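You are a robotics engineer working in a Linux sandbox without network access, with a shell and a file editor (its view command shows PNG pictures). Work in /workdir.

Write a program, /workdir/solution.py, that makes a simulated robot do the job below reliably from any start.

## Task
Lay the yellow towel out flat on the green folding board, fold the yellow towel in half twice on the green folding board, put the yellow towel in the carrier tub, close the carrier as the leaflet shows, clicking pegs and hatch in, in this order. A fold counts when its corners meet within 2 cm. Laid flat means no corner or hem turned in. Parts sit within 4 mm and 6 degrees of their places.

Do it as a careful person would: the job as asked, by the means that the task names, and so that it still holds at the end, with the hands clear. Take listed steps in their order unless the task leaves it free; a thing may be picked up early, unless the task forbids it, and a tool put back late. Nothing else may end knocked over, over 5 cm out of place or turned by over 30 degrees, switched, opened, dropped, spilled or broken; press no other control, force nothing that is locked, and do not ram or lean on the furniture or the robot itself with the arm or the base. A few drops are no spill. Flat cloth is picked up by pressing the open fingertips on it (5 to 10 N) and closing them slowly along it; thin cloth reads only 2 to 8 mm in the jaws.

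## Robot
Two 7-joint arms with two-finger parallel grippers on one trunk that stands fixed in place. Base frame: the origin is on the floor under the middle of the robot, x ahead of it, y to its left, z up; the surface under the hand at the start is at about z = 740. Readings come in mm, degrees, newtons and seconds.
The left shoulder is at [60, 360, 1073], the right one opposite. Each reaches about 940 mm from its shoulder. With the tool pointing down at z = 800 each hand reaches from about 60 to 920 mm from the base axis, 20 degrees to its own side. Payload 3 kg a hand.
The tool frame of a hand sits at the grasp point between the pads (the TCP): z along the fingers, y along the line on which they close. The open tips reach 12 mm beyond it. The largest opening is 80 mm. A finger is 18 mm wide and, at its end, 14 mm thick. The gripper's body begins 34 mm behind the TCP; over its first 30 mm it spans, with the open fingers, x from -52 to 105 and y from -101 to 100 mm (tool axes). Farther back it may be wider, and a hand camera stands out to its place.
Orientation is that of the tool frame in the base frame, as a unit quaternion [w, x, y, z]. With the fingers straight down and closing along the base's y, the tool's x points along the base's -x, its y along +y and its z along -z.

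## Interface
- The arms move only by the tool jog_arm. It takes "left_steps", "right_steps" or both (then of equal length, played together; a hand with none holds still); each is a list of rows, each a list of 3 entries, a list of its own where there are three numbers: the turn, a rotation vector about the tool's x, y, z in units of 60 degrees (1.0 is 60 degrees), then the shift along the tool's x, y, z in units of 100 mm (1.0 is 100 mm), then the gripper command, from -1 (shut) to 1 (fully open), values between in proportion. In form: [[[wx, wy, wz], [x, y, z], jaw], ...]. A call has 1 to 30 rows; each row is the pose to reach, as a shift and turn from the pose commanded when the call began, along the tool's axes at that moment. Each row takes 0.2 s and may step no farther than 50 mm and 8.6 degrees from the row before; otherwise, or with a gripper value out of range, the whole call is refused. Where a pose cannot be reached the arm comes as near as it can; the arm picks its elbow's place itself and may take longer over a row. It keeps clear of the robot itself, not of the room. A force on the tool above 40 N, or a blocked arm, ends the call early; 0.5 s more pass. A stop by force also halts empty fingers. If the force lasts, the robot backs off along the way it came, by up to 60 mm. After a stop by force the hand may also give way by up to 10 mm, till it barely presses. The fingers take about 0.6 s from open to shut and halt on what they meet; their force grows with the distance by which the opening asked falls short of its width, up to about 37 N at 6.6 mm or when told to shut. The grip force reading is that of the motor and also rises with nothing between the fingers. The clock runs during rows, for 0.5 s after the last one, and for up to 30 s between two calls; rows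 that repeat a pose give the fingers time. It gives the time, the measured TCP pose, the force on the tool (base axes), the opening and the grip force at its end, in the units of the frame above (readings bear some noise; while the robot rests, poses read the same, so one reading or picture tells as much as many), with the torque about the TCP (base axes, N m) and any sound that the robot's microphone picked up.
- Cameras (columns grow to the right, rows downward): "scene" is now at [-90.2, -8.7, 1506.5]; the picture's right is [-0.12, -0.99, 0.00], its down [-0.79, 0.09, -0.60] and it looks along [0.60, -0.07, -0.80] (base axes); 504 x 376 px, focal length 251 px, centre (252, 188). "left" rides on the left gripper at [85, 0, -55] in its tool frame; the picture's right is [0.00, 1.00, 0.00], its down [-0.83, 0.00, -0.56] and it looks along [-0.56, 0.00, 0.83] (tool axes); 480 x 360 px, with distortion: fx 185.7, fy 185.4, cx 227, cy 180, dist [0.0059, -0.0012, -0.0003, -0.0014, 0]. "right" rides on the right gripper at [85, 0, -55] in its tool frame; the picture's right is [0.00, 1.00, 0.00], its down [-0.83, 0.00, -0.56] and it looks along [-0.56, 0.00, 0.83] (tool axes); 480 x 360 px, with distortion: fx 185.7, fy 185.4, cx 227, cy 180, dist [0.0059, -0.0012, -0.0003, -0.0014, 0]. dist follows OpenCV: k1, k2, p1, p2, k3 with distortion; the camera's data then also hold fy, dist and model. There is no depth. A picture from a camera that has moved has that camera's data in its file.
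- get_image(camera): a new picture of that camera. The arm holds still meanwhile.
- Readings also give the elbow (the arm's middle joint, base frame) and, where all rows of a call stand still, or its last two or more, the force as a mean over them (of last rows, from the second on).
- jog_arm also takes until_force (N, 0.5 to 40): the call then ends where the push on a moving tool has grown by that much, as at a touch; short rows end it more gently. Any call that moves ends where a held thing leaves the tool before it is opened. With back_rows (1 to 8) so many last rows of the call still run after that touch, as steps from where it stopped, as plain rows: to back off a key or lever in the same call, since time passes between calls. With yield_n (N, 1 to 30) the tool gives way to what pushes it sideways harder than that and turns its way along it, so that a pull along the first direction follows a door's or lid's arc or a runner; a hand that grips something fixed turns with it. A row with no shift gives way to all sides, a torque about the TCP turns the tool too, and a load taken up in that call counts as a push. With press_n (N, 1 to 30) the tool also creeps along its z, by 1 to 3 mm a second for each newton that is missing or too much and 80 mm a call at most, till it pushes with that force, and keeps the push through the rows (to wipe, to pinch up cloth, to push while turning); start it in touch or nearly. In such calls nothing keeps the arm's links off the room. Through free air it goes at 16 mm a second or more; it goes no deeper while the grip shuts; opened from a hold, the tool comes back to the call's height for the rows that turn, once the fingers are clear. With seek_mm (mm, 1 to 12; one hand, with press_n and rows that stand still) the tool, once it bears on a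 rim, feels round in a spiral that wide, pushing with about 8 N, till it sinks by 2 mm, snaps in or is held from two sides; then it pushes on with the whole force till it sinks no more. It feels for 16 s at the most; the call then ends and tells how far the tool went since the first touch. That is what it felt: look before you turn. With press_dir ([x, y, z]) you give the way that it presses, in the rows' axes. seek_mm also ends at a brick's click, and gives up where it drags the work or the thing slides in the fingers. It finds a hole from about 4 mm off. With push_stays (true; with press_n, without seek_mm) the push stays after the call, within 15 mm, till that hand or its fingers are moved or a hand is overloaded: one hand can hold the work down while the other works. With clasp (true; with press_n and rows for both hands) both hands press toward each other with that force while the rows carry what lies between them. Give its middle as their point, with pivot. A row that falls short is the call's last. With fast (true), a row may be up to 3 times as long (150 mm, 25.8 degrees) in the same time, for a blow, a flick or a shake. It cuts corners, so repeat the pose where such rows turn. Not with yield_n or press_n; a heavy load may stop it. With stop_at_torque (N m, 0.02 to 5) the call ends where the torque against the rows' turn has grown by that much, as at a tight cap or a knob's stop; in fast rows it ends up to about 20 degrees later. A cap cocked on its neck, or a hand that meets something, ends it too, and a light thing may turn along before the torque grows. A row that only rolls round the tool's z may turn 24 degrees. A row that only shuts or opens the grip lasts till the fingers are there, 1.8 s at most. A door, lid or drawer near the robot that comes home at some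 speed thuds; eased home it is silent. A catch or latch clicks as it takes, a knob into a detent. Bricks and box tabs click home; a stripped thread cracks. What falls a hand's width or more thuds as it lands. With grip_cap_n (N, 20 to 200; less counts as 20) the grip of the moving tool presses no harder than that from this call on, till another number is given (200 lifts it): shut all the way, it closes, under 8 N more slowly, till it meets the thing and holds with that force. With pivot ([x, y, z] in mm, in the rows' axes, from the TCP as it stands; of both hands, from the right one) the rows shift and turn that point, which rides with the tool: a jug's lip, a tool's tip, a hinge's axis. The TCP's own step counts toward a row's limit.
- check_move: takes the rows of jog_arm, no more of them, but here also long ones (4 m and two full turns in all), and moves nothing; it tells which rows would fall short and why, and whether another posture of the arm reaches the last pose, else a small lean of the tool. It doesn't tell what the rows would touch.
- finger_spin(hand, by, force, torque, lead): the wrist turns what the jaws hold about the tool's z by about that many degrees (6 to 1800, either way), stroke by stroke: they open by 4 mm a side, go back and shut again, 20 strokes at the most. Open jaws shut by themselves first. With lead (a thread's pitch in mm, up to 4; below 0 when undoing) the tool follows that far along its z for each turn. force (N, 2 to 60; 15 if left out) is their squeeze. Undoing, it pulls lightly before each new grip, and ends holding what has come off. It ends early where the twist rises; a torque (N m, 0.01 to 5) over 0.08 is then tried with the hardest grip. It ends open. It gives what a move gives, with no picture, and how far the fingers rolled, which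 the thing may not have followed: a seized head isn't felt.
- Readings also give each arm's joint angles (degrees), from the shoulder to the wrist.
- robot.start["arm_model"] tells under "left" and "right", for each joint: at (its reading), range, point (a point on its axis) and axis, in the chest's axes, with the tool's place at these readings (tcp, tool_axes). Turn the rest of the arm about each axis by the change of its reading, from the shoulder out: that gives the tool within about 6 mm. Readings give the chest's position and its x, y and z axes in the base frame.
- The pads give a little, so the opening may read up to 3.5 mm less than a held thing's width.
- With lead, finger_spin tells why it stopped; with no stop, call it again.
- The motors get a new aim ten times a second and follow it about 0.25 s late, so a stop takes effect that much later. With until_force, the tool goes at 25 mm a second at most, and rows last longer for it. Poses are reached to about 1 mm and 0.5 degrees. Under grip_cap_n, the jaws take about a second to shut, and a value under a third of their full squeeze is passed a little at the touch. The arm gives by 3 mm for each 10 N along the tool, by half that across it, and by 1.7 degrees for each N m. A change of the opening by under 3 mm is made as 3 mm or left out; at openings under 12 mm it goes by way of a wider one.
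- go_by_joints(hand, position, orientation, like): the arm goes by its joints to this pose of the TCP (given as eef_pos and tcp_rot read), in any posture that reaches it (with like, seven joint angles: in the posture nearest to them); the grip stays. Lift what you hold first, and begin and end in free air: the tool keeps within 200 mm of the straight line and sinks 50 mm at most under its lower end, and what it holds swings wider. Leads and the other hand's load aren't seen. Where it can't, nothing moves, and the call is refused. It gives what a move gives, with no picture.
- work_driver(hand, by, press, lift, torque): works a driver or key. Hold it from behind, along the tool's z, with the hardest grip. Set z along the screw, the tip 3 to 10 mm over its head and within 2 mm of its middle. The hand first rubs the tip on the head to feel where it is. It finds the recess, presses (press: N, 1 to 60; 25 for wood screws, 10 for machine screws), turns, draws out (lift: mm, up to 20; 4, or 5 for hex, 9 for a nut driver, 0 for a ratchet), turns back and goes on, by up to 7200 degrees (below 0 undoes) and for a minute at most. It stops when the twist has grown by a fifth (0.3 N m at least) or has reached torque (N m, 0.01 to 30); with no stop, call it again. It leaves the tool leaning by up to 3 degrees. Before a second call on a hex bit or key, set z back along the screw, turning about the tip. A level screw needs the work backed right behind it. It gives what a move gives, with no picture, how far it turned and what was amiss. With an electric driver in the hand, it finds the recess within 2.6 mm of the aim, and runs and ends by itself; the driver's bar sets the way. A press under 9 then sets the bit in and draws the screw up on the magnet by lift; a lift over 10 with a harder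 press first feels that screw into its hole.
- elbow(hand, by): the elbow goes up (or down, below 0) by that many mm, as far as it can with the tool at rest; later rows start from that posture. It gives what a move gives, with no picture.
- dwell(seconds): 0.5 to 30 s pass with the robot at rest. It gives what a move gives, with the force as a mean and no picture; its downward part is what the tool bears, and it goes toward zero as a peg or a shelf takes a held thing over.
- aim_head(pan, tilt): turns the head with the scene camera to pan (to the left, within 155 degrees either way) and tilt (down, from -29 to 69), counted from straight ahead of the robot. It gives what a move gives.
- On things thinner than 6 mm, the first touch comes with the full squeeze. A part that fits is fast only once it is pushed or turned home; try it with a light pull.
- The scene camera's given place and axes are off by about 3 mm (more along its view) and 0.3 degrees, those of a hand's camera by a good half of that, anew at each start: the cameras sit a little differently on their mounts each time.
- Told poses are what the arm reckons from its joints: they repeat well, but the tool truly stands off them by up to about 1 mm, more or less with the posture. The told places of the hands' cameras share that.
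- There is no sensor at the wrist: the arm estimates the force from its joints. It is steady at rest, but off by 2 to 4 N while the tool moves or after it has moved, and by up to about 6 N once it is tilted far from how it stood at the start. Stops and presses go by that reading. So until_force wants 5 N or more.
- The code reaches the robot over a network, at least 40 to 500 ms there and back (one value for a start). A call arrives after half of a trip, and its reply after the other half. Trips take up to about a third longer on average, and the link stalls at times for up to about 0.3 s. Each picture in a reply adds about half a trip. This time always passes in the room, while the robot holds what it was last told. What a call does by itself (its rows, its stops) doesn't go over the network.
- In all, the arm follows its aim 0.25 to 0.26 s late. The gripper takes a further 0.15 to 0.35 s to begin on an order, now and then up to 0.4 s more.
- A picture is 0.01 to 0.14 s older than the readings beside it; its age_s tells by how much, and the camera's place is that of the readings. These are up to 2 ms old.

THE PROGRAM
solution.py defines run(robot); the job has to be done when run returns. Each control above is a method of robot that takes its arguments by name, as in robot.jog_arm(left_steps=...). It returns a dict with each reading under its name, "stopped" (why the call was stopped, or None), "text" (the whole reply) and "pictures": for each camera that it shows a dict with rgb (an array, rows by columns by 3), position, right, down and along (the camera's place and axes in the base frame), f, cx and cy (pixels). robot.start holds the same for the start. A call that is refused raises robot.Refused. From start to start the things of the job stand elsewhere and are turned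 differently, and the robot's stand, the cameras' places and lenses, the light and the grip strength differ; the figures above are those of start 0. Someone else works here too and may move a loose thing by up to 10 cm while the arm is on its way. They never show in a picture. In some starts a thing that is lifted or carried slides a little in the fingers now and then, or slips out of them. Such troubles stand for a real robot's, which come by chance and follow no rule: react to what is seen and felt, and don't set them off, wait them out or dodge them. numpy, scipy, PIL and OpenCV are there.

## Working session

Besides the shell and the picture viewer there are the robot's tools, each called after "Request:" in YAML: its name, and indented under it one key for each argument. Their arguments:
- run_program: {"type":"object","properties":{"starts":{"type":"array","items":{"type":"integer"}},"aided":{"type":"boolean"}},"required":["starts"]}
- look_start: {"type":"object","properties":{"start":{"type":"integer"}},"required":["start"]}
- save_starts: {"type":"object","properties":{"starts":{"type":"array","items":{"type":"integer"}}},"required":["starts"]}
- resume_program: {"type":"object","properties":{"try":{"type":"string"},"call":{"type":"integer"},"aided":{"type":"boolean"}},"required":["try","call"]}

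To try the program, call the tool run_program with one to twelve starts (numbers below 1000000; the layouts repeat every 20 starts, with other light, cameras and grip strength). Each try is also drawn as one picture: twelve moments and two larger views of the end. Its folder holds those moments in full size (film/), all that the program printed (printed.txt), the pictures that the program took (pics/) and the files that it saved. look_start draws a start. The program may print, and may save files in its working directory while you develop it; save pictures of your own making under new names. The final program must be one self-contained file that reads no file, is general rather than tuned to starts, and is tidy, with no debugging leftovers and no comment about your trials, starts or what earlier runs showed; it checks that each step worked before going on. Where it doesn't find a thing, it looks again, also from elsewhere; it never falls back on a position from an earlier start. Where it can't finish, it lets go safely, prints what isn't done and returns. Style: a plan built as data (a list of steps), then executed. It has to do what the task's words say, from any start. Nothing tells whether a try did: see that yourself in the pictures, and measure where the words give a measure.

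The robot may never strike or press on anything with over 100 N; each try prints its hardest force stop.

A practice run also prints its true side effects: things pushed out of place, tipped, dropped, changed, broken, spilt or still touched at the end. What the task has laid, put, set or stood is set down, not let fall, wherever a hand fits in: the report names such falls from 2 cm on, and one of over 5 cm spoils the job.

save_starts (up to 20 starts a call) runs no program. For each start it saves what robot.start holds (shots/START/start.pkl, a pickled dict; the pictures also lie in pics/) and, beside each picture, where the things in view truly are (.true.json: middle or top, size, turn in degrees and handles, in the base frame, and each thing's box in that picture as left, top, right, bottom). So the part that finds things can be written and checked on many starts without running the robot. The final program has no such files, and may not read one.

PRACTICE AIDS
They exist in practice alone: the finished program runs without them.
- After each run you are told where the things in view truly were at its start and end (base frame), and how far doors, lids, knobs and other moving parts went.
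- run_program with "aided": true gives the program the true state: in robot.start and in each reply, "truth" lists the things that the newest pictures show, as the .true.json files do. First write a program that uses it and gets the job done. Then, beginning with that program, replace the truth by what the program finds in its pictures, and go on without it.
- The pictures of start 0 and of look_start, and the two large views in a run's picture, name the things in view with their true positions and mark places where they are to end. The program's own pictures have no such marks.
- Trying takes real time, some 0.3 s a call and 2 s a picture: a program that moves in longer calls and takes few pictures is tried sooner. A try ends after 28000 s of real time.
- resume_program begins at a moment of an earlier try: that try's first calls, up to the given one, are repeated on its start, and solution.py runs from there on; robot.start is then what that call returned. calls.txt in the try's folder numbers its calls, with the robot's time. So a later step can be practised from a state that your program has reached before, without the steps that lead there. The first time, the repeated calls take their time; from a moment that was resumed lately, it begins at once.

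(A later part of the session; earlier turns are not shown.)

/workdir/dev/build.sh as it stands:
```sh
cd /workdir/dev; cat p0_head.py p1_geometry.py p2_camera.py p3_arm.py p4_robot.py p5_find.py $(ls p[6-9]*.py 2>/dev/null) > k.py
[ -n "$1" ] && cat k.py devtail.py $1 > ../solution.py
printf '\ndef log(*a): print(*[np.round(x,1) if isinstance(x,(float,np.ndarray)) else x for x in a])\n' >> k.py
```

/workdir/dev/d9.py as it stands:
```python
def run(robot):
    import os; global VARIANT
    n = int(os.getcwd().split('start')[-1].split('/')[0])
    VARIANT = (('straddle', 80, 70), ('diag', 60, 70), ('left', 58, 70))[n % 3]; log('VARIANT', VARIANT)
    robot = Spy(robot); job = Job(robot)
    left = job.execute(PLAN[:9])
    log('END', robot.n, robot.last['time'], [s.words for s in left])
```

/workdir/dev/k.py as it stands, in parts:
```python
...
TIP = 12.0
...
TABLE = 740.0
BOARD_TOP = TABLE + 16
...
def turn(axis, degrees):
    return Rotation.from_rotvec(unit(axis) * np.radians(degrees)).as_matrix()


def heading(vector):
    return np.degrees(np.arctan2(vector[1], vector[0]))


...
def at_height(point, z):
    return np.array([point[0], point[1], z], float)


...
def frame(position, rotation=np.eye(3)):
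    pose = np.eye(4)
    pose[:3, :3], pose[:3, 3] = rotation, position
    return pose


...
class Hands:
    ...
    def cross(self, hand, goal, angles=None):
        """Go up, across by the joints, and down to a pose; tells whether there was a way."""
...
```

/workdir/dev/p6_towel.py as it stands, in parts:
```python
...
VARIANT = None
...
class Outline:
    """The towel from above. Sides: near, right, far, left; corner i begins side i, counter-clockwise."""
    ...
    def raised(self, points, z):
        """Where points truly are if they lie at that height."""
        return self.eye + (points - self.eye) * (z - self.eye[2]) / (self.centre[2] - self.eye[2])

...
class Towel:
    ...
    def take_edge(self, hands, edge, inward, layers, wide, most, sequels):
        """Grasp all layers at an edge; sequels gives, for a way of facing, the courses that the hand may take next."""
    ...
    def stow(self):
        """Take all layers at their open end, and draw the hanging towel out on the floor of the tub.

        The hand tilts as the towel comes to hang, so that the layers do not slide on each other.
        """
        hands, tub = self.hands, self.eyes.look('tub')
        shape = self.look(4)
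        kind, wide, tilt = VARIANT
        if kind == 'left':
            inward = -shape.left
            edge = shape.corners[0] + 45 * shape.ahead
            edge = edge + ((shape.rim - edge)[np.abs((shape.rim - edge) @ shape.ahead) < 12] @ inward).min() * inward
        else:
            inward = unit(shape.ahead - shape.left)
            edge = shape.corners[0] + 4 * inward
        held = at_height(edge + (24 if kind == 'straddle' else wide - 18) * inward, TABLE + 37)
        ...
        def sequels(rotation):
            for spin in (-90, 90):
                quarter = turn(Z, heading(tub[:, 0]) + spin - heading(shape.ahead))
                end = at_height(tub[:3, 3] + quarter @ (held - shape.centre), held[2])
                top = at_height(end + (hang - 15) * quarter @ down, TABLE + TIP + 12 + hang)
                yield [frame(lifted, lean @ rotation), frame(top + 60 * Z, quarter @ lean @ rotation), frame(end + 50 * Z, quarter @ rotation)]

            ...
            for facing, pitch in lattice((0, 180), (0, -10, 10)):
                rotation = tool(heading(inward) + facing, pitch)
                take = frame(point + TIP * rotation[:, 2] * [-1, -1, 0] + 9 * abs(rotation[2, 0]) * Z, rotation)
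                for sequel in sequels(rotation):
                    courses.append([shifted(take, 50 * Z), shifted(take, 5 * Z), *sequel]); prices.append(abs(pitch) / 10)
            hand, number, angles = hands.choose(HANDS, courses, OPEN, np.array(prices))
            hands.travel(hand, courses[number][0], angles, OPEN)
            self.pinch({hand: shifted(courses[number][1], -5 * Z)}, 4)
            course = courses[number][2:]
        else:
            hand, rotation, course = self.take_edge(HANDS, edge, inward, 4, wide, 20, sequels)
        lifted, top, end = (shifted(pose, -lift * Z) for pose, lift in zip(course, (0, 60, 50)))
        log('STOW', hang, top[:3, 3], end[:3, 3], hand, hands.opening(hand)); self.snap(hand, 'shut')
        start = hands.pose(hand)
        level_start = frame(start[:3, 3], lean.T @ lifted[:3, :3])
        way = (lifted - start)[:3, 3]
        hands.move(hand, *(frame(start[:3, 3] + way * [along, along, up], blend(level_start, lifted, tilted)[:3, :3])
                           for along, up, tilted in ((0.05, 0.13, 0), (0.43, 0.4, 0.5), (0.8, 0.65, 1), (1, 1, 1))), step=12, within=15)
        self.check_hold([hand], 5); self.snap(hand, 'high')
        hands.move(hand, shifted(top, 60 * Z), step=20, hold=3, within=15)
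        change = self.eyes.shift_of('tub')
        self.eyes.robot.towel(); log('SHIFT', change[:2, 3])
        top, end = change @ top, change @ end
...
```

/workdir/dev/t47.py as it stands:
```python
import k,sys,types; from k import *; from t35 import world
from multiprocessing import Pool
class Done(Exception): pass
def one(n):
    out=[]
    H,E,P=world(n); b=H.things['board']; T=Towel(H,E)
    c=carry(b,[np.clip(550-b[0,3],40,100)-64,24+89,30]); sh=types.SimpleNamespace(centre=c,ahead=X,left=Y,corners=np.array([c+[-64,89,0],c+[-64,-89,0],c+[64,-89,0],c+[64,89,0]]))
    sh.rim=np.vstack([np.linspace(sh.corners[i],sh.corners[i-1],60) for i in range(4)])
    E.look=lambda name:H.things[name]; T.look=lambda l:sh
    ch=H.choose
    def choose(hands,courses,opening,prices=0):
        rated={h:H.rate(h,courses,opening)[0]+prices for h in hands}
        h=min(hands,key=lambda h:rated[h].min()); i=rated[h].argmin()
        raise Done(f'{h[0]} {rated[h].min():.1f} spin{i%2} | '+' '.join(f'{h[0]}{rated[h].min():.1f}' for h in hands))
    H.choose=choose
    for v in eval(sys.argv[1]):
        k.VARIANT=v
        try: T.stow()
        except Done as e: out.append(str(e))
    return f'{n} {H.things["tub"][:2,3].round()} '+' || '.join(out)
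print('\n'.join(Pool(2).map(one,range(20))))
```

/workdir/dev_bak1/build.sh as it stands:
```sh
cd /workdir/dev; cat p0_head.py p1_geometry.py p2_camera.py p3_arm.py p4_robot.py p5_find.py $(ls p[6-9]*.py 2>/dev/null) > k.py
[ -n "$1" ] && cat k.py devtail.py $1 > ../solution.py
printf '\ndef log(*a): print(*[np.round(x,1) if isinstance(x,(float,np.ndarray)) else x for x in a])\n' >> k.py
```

```bash
cd /workdir/dev; python3 - <<'E'
s=open('p6_towel.py').read()
s=s.replace("yield [frame(lifted, lean @ rotation), frame(top + 60 * Z","yield [frame(lifted, quarter @ lean @ rotation), frame(top + 60 * Z")
s=s.replace("level_start = frame(start[:3, 3], lean.T @ lifted[:3, :3])","level_start = frame(start[:3, 3], rotation)")
s=s.replace("course = courses[number][2:]","course, rotation = courses[number][2:], courses[number][0][:3, :3]")
open('p6_towel.py','w').write(s)
E
sh build.sh d9.py;  python3 t47.py "(('straddle', 80, 70), ('diag', 60, 70), ('left', 58, 70))"; python3 t47.py "(('straddle', 80, 50), ('diag', 60, 50), ('left', 58, 50))"
```

```text
0 [448. 328.] l 3.0 spin1 | l3.0 rinf || l inf spin0 | linf rinf || l inf spin0 | linf rinf
1 [548. 278.] l inf spin0 | linf rinf || l inf spin0 | linf rinf || l inf spin0 | linf rinf
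2 [598. 428.] l inf spin0 | linf rinf || l inf spin0 | linf rinf || l inf spin0 | linf rinf
3 [498. 228.] l inf spin0 | linf rinf || l inf spin0 | linf rinf || l inf spin0 | linf rinf
4 [548. 278.] l 3.2 spin1 | l3.2 rinf || l 5.5 spin0 | l5.5 rinf || l inf spin0 | linf rinf
5 [598. 428.] l inf spin0 | linf rinf || l inf spin0 | linf rinf || l inf spin0 | linf rinf
6 [548. 228.] l inf spin0 | linf rinf || l inf spin0 | linf rinf || l inf spin0 | linf rinf
7 [548. 428.] l inf spin0 | linf rinf || l inf spin0 | linf rinf || l inf spin0 | linf rinf
8 [448. 428.] l inf spin0 | linf rinf || l inf spin0 | linf rinf || l inf spin0 | linf rinf
9 [448. 278.] l inf spin0 | linf rinf || l inf spin0 | linf rinf || l inf spin0 | linf rinf
10 [498. 278.] l inf spin0 | linf rinf || l inf spin0 | linf rinf || l inf spin0 | linf rinf
11 [498. 328.] l inf spin0 | linf rinf || l inf spin0 | linf rinf || l inf spin0 | linf rinf
12 [598. 378.] l inf spin0 | linf rinf || l 5.0 spin0 | l5.0 rinf || l inf spin0 | linf rinf
13 [448. 328.] l inf spin0 | linf rinf || l inf spin0 | linf rinf || l inf spin0 | linf rinf
14 [548. 428.] l inf spin0 | linf rinf || l inf spin0 | linf rinf || l inf spin0 | linf rinf
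15 [448. 228.] l inf spin0 | linf rinf || l inf spin0 | linf rinf || l inf spin0 | linf rinf
16 [498. 228.] l 2.5 spin1 | l2.5 rinf || l inf spin0 | linf rinf || l inf spin0 | linf rinf
17 [448. 328.] l inf spin0 | linf rinf || l inf spin0 | linf rinf || l inf spin0 | linf rinf
18 [498. 378.] l inf spin0 | linf rinf || l inf spin0 | linf rinf || l inf spin0 | linf rinf
19 [548. 278.] l 1.5 spin1 | l1.5 rinf || l 5.4 spin0 | l5.4 rinf || l inf spin0 | linf rinf
0 [448. 328.] l 3.0 spin1 | l3.0 rinf || l inf spin0 | linf rinf || l inf spin0 | linf rinf
1 [548. 278.] l inf spin0 | linf rinf || l inf spin0 | linf rinf || l inf spin0 | linf rinf
2 [598. 428.] l inf spin0 | linf rinf || l inf spin0 | linf rinf || l inf spin0 | linf rinf
3 [498. 228.] l inf spin0 | linf rinf || l inf spin0 | linf rinf || l inf spin0 | linf rinf
4 [548. 278.] l 3.2 spin1 | l3.2 rinf || l 3.9 spin1 | l3.9 rinf || l inf spin0 | linf rinf
5 [598. 428.] l inf spin0 | linf rinf || l inf spin0 | linf rinf || l inf spin0 | linf rinf
6 [548. 228.] l inf spin0 | linf rinf || l inf spin0 | linf rinf || l inf spin0 | linf rinf
7 [548. 428.] l inf spin0 | linf rinf || l inf spin0 | linf rinf || l inf spin0 | linf rinf
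8 [448. 428.] l inf spin0 | linf rinf || l inf spin0 | linf rinf || l inf spin0 | linf rinf
9 [448. 278.] l inf spin0 | linf rinf || l inf spin0 | linf rinf || l inf spin0 | linf rinf
10 [498. 278.] l inf spin0 | linf rinf || l inf spin0 | linf rinf || l inf spin0 | linf rinf
11 [498. 328.] l inf spin0 | linf rinf || l inf spin0 | linf rinf || l inf spin0 | linf rinf
12 [598. 378.] l inf spin0 | linf rinf || l 4.9 spin0 | l4.9 rinf || l inf spin0 | linf rinf
13 [448. 328.] l inf spin0 | linf rinf || l inf spin0 | linf rinf || l inf spin0 | linf rinf
14 [548. 428.] l inf spin0 | linf rinf || l inf spin0 | linf rinf || l inf spin0 | linf rinf
15 [448. 228.] l inf spin0 | linf rinf || l inf spin0 | linf rinf || l inf spin0 | linf rinf
16 [498. 228.] l 2.5 spin1 | l2.5 rinf || l inf spin0 | linf rinf || l inf spin0 | linf rinf
17 [448. 328.] l inf spin0 | linf rinf || l inf spin0 | linf rinf || l inf spin0 | linf rinf
18 [498. 378.] l inf spin0 | linf rinf || l inf spin0 | linf rinf || l inf spin0 | linf rinf
19 [548. 278.] l 1.5 spin1 | l1.5 rinf || l 3.7 spin1 | l3.7 rinf || l inf spin0 | linf rinf
```

```bash
cd /workdir/dev; grep -n "def fold_twice" -A50 old_p6_straddle.txt; for d in ../runs/037_start*; do echo "== $d"; grep -E "TRUE2|LAYERS|AIM|TOP|TRUE4" $d/log.txt | awk '/TRUE4/{n++} n<2||/TOP/&&n==1||/TRUE4/&&n==2{print} n>=2{exit}' | cut -c1-150; done | head -70
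```

```text
364:    def fold_twice(self):
365-        """Take both layers at the right end, draw the towel clear of the tub, and lay that end on the left one."""
366-        hands, (left, right), edge = self.hands, self.ends, self.right_edge()
367-        inward = unit(at_height(left.corner - right.corner, 0))
368-        draw = max(TUB_ROOM + SHAPES['tub'][0][1][1] + carry(np.linalg.inv(self.things['tub']), left.corner)[1], 0)
369-        hand, rotation = self.take_edge([RIGHT], edge, inward, 2, 60, 13, lambda rotation: [
370-            frame(at_height(edge + way * inward, BOARD_TOP + 36), rotation) for way in (30 - draw, LONG - 57 - draw)])
371-        start = hands.pose(hand)[:3, 3] + 18 * Z
372-        hands.move(hand, frame(start, rotation), step=5)
373-        self.check_hold([hand], 5)
374-        start -= (draw + 8) * inward
375-        hands.move(hand, frame(start, rotation), step=8)
376-        self.check_hold([hand], 5)
377-        self.place = left.corner - draw * inward
378-        shape = self.look(2, hands=[LEFT], whole=False)
379-        left = shape.end(0, WHITE_HEM, BOARD_TOP + 18)
380-        hands.park(LEFT)
381-        corner = left.corner - 7 * inward
382-        self.aim = corner + (UPPER_AHEAD - left.ahead) * shape.ahead
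383-        log('AIM', draw, left.corner[:2], left.ahead, self.aim[:2])
384-        goal = at_height(corner + 58 * np.cross(inward, Z) - 50 * inward, BOARD_TOP + 36)
385-        self.sweep({hand: (arc(start, goal, 108, 24), rotation)})
386-        self.let_go([hand], (20, 35, 45, 45, 45))
387-        self.place = self.aim + WIDE / 4 * shape.ahead - LONG / 4 * inward
388-
389-    def match_corners(self):
390-        """Slide the upper layers till their corners lie just inside the lowest, as the next grasp draws them out."""
391-        for attempt in range(5):
392-            shape = self.look(4)
393-            excess = np.abs(shape.lengths() - np.tile([LONG, WIDE], 2) / 2).max()
394-            if excess > 45:
395-                raise Trouble('the towel has not been folded twice')
396-            top = shape.end(0, YELLOW_HEM, BOARD_TOP + 22)
397-            miss = at_height(self.aim - top.corner, 0)
398-            log('TOP', *top, 'miss', miss)
399-            moved_whole = np.linalg.norm(miss) > 35 and excess < 20
400-            if moved_whole or np.linalg.norm(miss) < 4 + 1.5 * attempt:
401-                return
402-            self.drag({HANDS: (top.corner + 40 * shape.ahead - 36 * shape.left, miss + 2 * unit(miss), shape.ahead)}, 16, 4)
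403-        raise Trouble('the corners of the second fold do not meet')
404-
405-    def straddle(self, hand, pose, inward):
406-        """Shut the jaws along the bare board on both sides of a corner, moving out if a finger lands on cloth."""
407-        for back in (0, 4, 8):
408-            self.hands.move(hand, shifted(pose, 22 * Z - back * inward), step=14)
409-            self.press({hand: shifted(pose, -back * inward)}, 5)
410-            log('LAND', back, (self.hands.pose(hand) - pose)[2, 3])
411-            if (self.hands.pose(hand) - pose)[2, 3] < 1.6:
412-                break
413-        pose = shifted(self.hands.pose(hand), 0.5 * Z)
414-        self.hands.follow({hand: [(pose, opening) for opening in [*np.arange(OPEN - 3.5, 0, -3.5), 0, 0, 0, 0]]})
== ../runs/037_start40
   TRUE2 B [[417,169],[417,-188]] T-B [[-12,3],[-2,8]]
LAYERS [404.5,167.9] -7.0 8.9 [412.,-176.9] -7.0 8.2
   TRUE2 B [[415,147],[432,-192]] T-B [[-17,-5],[-8,5]]
AIM 7.9 [400.3,141.9] -7.0 [411.4,135.]
   TRUE4 BL [415,146,759] TL [-17,-5,8] TR [-9,4,14] BR [-10,-12,19] GAP 17.7
TOP [406.9,133.1,778.] 4.5 15.8 miss [4.5,1.8,0.]
   TRUE4 BL [415,146,759] TL [-16,-4,8] TR [-6,5,13] BR [-8,-10,18] GAP 16.5
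== ../runs/037_start42
   TRUE2 B [[523,291],[527,-66]] T-B [[-12,6],[-9,11]]
LAYERS [511.9,291.8] -7.0 8.8 [514.8,-56.8] -7.0 5.4
   TRUE2 B [[523,291],[527,-64]] T-B [[-11,12],[-12,14]]
LAYERS [513.3,296.6] -7.0 9.4 [513.5,-50.6] -7.0 8.1
   TRUE2 B [[514,241],[541,-97]] T-B [[-14,2],[-18,4]]
AIM 43.7 [502.3,243.9] -7.0 [513.3,237.2]
   TRUE4 BL [514,239,759] TL [-14,2,5] TR [-6,5,17] BR [-2,-1,21] GAP 14.1
TOP [515.7,238.9,778.] 6.8 4.6 miss [-2.4,-1.7,0.]
   TRUE4 BL [514,239,759] TL [-14,2,5] TR [-6,5,17] BR [-2,-1,21] GAP 14.1
== ../runs/037_start45
   TRUE2 B [[525,292],[523,-64]] T-B [[-5,7],[-5,11]]
LAYERS [517.8,295.9] -7.0 9.4 [516.6,-51.3] -7.0 9.7
   TRUE2 B [[518,247],[535,-100]] T-B [[-10,-2],[-15,16]]
AIM 37.7 [507.6,247.] -7.0 [518.6,240.1]
   TRUE4 BL [518,246,759] TL [-12,0,11] TR [-3,4,14] BR [-3,-5,19] GAP 12.0
TOP [517.7,241.3,778.] 6.4 9.1 miss [0.9,-1.2,0.]
   TRUE4 BL [518,246,759] TL [-12,0,11] TR [-3,4,14] BR [-3,-5,19] GAP 12.0
== ../runs/037_start47
   TRUE2 B [[463,295],[457,-62]] T-B [[-6,3],[-2,9]]
LAYERS [454.7,296.1] -7.0 9.0 [449.2,-46.3] -7.0 10.0
   TRUE2 B [[459,241],[472,-100]] T-B [[-12,-5],[-1,-2]]
AIM 42.6 [446.2,239.] -7.0 [457.1,231.7]
   TRUE4 BL [458,238,759] TL [-12,-3,12] TR [-2,8,18] BR [-4,-7,21] GAP 15.1
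TOP [455.4,232.5,778.] 5.5 16.2 miss [1.7,-0.8,0.]
   TRUE4 BL [458,238,759] TL [-12,-3,12] TR [-2,8,18] BR [-4,-7,21] GAP 15.1
== ../runs/037_start48
   TRUE2 B [[430,289],[431,-67]] T-B [[-5,3],[-2,9]]
LAYERS [422.4,293.] -7.0 9.5 [424.4,-56.5] -7.0 9.0
   TRUE2 B [[422,243],[446,-103]] T-B [[-13,-8],[-12,18]]
AIM 35.4 [408.8,237.6] -7.0 [419.8,230.8]
   TRUE4 BL [422,241,759] TL [-14,-4,10] TR [-8,4,15] BR [-10,-9,20] GAP 14.6
TOP [411.9,234.3,778.] 6.7 12.0 miss [7.9,-3.5,0.]
   TRUE4 BL [422,241,759] TL [-11,-5,12] TR [-3,3,16] BR [-6,-10,21] GAP 13.3
== ../runs/037_start49
   TRUE2 B [[431,148],[427,-209]] T-B [[-5,4],[-4,8]]
LAYERS [423.2,152.3] -7.0 9.7 [418.5,-195.5] -7.0 7.5
   TRUE2 B [[426,90],[441,-248]] T-B [[-11,-3],[-5,-3]]
AIM 47.8 [414.,89.] -7.0 [424.9,81.7]
   TRUE4 BL [425,90,759] TL [-11,-2,12] TR [-4,9,19] BR [-1,-6,21] GAP 15.3
TOP [424.1,85.6,778.] 4.6 15.2 miss [0.9,-3.9,0.]
   TRUE4 BL [425,90,759] TL [-11,-2,12] TR [-4,9,19] BR [-1,-6,21] GAP 15.3
== ../runs/037_start52
   TRUE2 B [[503,244],[502,-112]] T-B [[-10,7],[-3,8]]
LAYERS [492.6,244.6] -7.0 8.8 [495.2,-99.3] -7.0 10.3
   TRUE2 B [[493,196],[515,-147]] T-B [[-13,-2],[-11,19]]
AIM 38.8 [480.5,195.5] -7.0 [491.5,188.8]
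   TRUE4 BL [493,194,759] TL [-14,0,4] TR [-13,5,11] BR [-12,-7,18] GAP 14.0
TOP [482.9,187.2,778.] 6.0 11.3 miss [8.6,1.6,0.]
   TRUE4 BL [494,195,759] TL [-13,-1,5] TR [-12,5,11] BR [-6,-5,19] GAP 13.0
== ../runs/037_start53
   TRUE2 B [[428,200],[427,-157]] T-B [[-7,5],[-8,10]]
LAYERS [420.6,201.7] -7.0 9.6 [418.8,-145.7] -7.0 8.0
   TRUE2 B [[418,140],[443,-200]] T-B [[-11,-3],[-9,0]]
AIM 46.6 [407.7,139.] -7.0 [418.7,132.2]
   TRUE4 BL [418,139,759] TL [-12,-2,11] TR [-6,6,17] BR [-4,-9,20] GAP 15.1
TOP [416.1,129.7,778.] 4.2 15.0 miss [2.5,2.5,0.]
   TRUE4 BL [418,139,759] TL [-12,-2,11] TR [-6,6,17] BR [-4,-9,20] GAP 15.1
== ../runs/037_start55
   TRUE2 B [[438,95],[429,-261]] T-B [[-5,7],[-3,10]]
LAYERS [432.2,95.6] -7.0 9.1 [423.7,-249.6] -7.0 8.3
   TRUE2 B [[429,45],[441,-300]] T-B [[-11,-3],[-13,18]]
```

```bash
cd /workdir/dev; python3 - <<'E'
s=open('p6_towel.py').read()
a=s.index("        kind, wide, tilt = VARIANT"); b=s.index("        lifted, top, end = (shifted")
new='''        side, share, wide, tilt = VARIANT
        inward, along, edge = -shape.normals[side], shape.normals[side - 1], shape.along(side, share)
        edge = edge + ((shape.rim - edge)[np.abs((shape.rim - edge) @ along) < 12] @ inward).min() * inward
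        edge = shape.raised(edge, BOARD_TOP + 12)
        held = at_height(edge + (wide - 18) * inward, TABLE + 37)
        hang = ((shape.corners - held) @ inward).max() + 8
        lean = turn(np.cross(Z, inward), tilt)
        lifted = held + 0.5 * hang * inward + (hang + 90) * Z

        def sequels(rotation):
            for spin in (-90, 90):
                quarter = turn(Z, heading(tub[:, 0]) + spin - heading(shape.ahead))
                end = at_height(tub[:3, 3] + quarter @ (held - shape.centre + 8 * inward), held[2])
                top = at_height(end + (hang - 45) * quarter @ inward, TABLE + TIP + 22 + hang)
                yield [frame(lifted, lean @ rotation), frame(top + 60 * Z, quarter @ lean @ rotation), frame(end + 50 * Z, quarter @ rotation)]

        hand, rotation, course = self.take_edge(HANDS, edge, inward, 4, wide, 20, sequels)
'''
s=s[:a]+new+s[b:]
open('p6_towel.py','w').write(s)
s=open('d9.py').read()
s=s.replace("(('straddle', 80, 70), ('diag', 60, 70), ('left', 58, 70))[n % 3]","((0, 0.5, 62, 0), (2, 0.5, 62, 0), (0, 0.5, 78, 0), (2, 0.5, 78, 0))[n % 4]")
open('d9.py','w').write(s)
s=open('t47.py').read()
s=s.replace("    E.look=","    sh.normals=np.array([-X,-Y,X,Y]); sh.along=lambda side,share:Outline.along(sh,side,share); sh.raised=lambda p,z:p\n    E.look=")
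open('t47.py','w').write(s)
E
sh build.sh d9.py;  python3 t47.py "((0, 0.5, 62, 0), (2, 0.5, 62, 0), (0, 0.5, 78, 25), (2, 0.5, 78, 25))"
```

```text
0 [448. 328.] r 0.6 spin0 | l0.8 r0.6 || r 0.6 spin1 | l0.8 r0.6 || r 0.0 spin0 | l0.8 r0.0 || r 0.1 spin1 | l0.8 r0.1
1 [548. 278.] l 0.1 spin0 | l0.1 r1.9 || l 0.0 spin1 | l0.0 r1.9 || l 0.0 spin0 | l0.0 r0.6 || l 0.1 spin1 | l0.1 r0.6
2 [598. 428.] l 0.0 spin0 | l0.0 rinf || l 0.0 spin1 | l0.0 rinf || l 0.0 spin1 | l0.0 rinf || l 0.2 spin1 | l0.2 rinf
3 [498. 228.] r 0.0 spin0 | l0.1 r0.0 || r 0.0 spin0 | l0.0 r0.0 || r 0.0 spin0 | l0.0 r0.0 || l 0.1 spin1 | l0.1 r0.1
4 [548. 278.] l 0.1 spin0 | l0.1 r1.9 || l 0.0 spin1 | l0.0 r1.9 || l 0.1 spin0 | l0.1 r0.6 || l 0.1 spin1 | l0.1 r0.6
5 [598. 428.] l 0.0 spin0 | l0.0 rinf || l 0.0 spin1 | l0.0 rinf || l 0.0 spin1 | l0.0 rinf || l 0.2 spin1 | l0.2 rinf
6 [548. 228.] r 0.0 spin0 | l0.0 r0.0 || l 0.0 spin0 | l0.0 r0.0 || r 0.0 spin0 | l0.0 r0.0 || l 0.1 spin1 | l0.1 r0.1
7 [548. 428.] l 0.4 spin0 | l0.4 rinf || l 0.0 spin1 | l0.0 rinf || l 0.3 spin0 | l0.3 rinf || l 1.0 spin0 | l1.0 rinf
8 [448. 428.] l 0.8 spin0 | l0.8 rinf || l 0.7 spin1 | l0.7 rinf || l 0.7 spin1 | l0.7 rinf || l 1.7 spin0 | l1.7 rinf
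9 [448. 278.] r 0.0 spin0 | l0.7 r0.0 || r 0.0 spin0 | l0.7 r0.0 || r 0.0 spin0 | l0.6 r0.0 || r 0.1 spin1 | l0.6 r0.1
10 [498. 278.] r 0.0 spin0 | l0.1 r0.0 || r 0.0 spin1 | l0.1 r0.0 || r 0.0 spin0 | l0.1 r0.0 || r 0.1 spin1 | l0.1 r0.1
11 [498. 328.] l 0.2 spin0 | l0.2 rinf || l 0.1 spin0 | l0.1 rinf || l 0.1 spin0 | l0.1 r2.0 || l 0.4 spin1 | l0.4 r2.0
12 [598. 378.] l 0.1 spin0 | l0.1 rinf || l 0.0 spin0 | l0.0 rinf || l 0.0 spin1 | l0.0 rinf || l 0.2 spin1 | l0.2 rinf
13 [448. 328.] r 0.7 spin0 | l0.8 r0.7 || r 0.7 spin1 | l0.8 r0.7 || r 0.0 spin0 | l0.8 r0.0 || r 0.1 spin1 | l0.8 r0.1
14 [548. 428.] l 0.3 spin0 | l0.3 rinf || l 0.0 spin1 | l0.0 rinf || l 0.3 spin0 | l0.3 rinf || l 0.8 spin0 | l0.8 rinf
15 [448. 228.] r 0.1 spin0 | l0.5 r0.1 || r 0.0 spin0 | l0.5 r0.0 || r 0.0 spin0 | l0.4 r0.0 || r 0.1 spin1 | l0.4 r0.1
16 [498. 228.] r 0.1 spin0 | l0.1 r0.1 || r 0.0 spin0 | l0.0 r0.0 || r 0.0 spin0 | l0.0 r0.0 || l 0.1 spin1 | l0.1 r0.1
17 [448. 328.] r 0.6 spin0 | l0.8 r0.6 || r 0.6 spin1 | l0.8 r0.6 || r 0.0 spin0 | l0.8 r0.0 || r 0.1 spin1 | l0.8 r0.1
18 [498. 378.] l 0.3 spin0 | l0.3 rinf || l 0.1 spin1 | l0.1 rinf || l 0.3 spin0 | l0.3 rinf || l 0.8 spin0 | l0.8 rinf
19 [548. 278.] l 0.1 spin0 | l0.1 r1.9 || l 0.0 spin1 | l0.0 r1.9 || l 0.0 spin0 | l0.0 r0.6 || l 0.1 spin1 | l0.1 r0.6
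```

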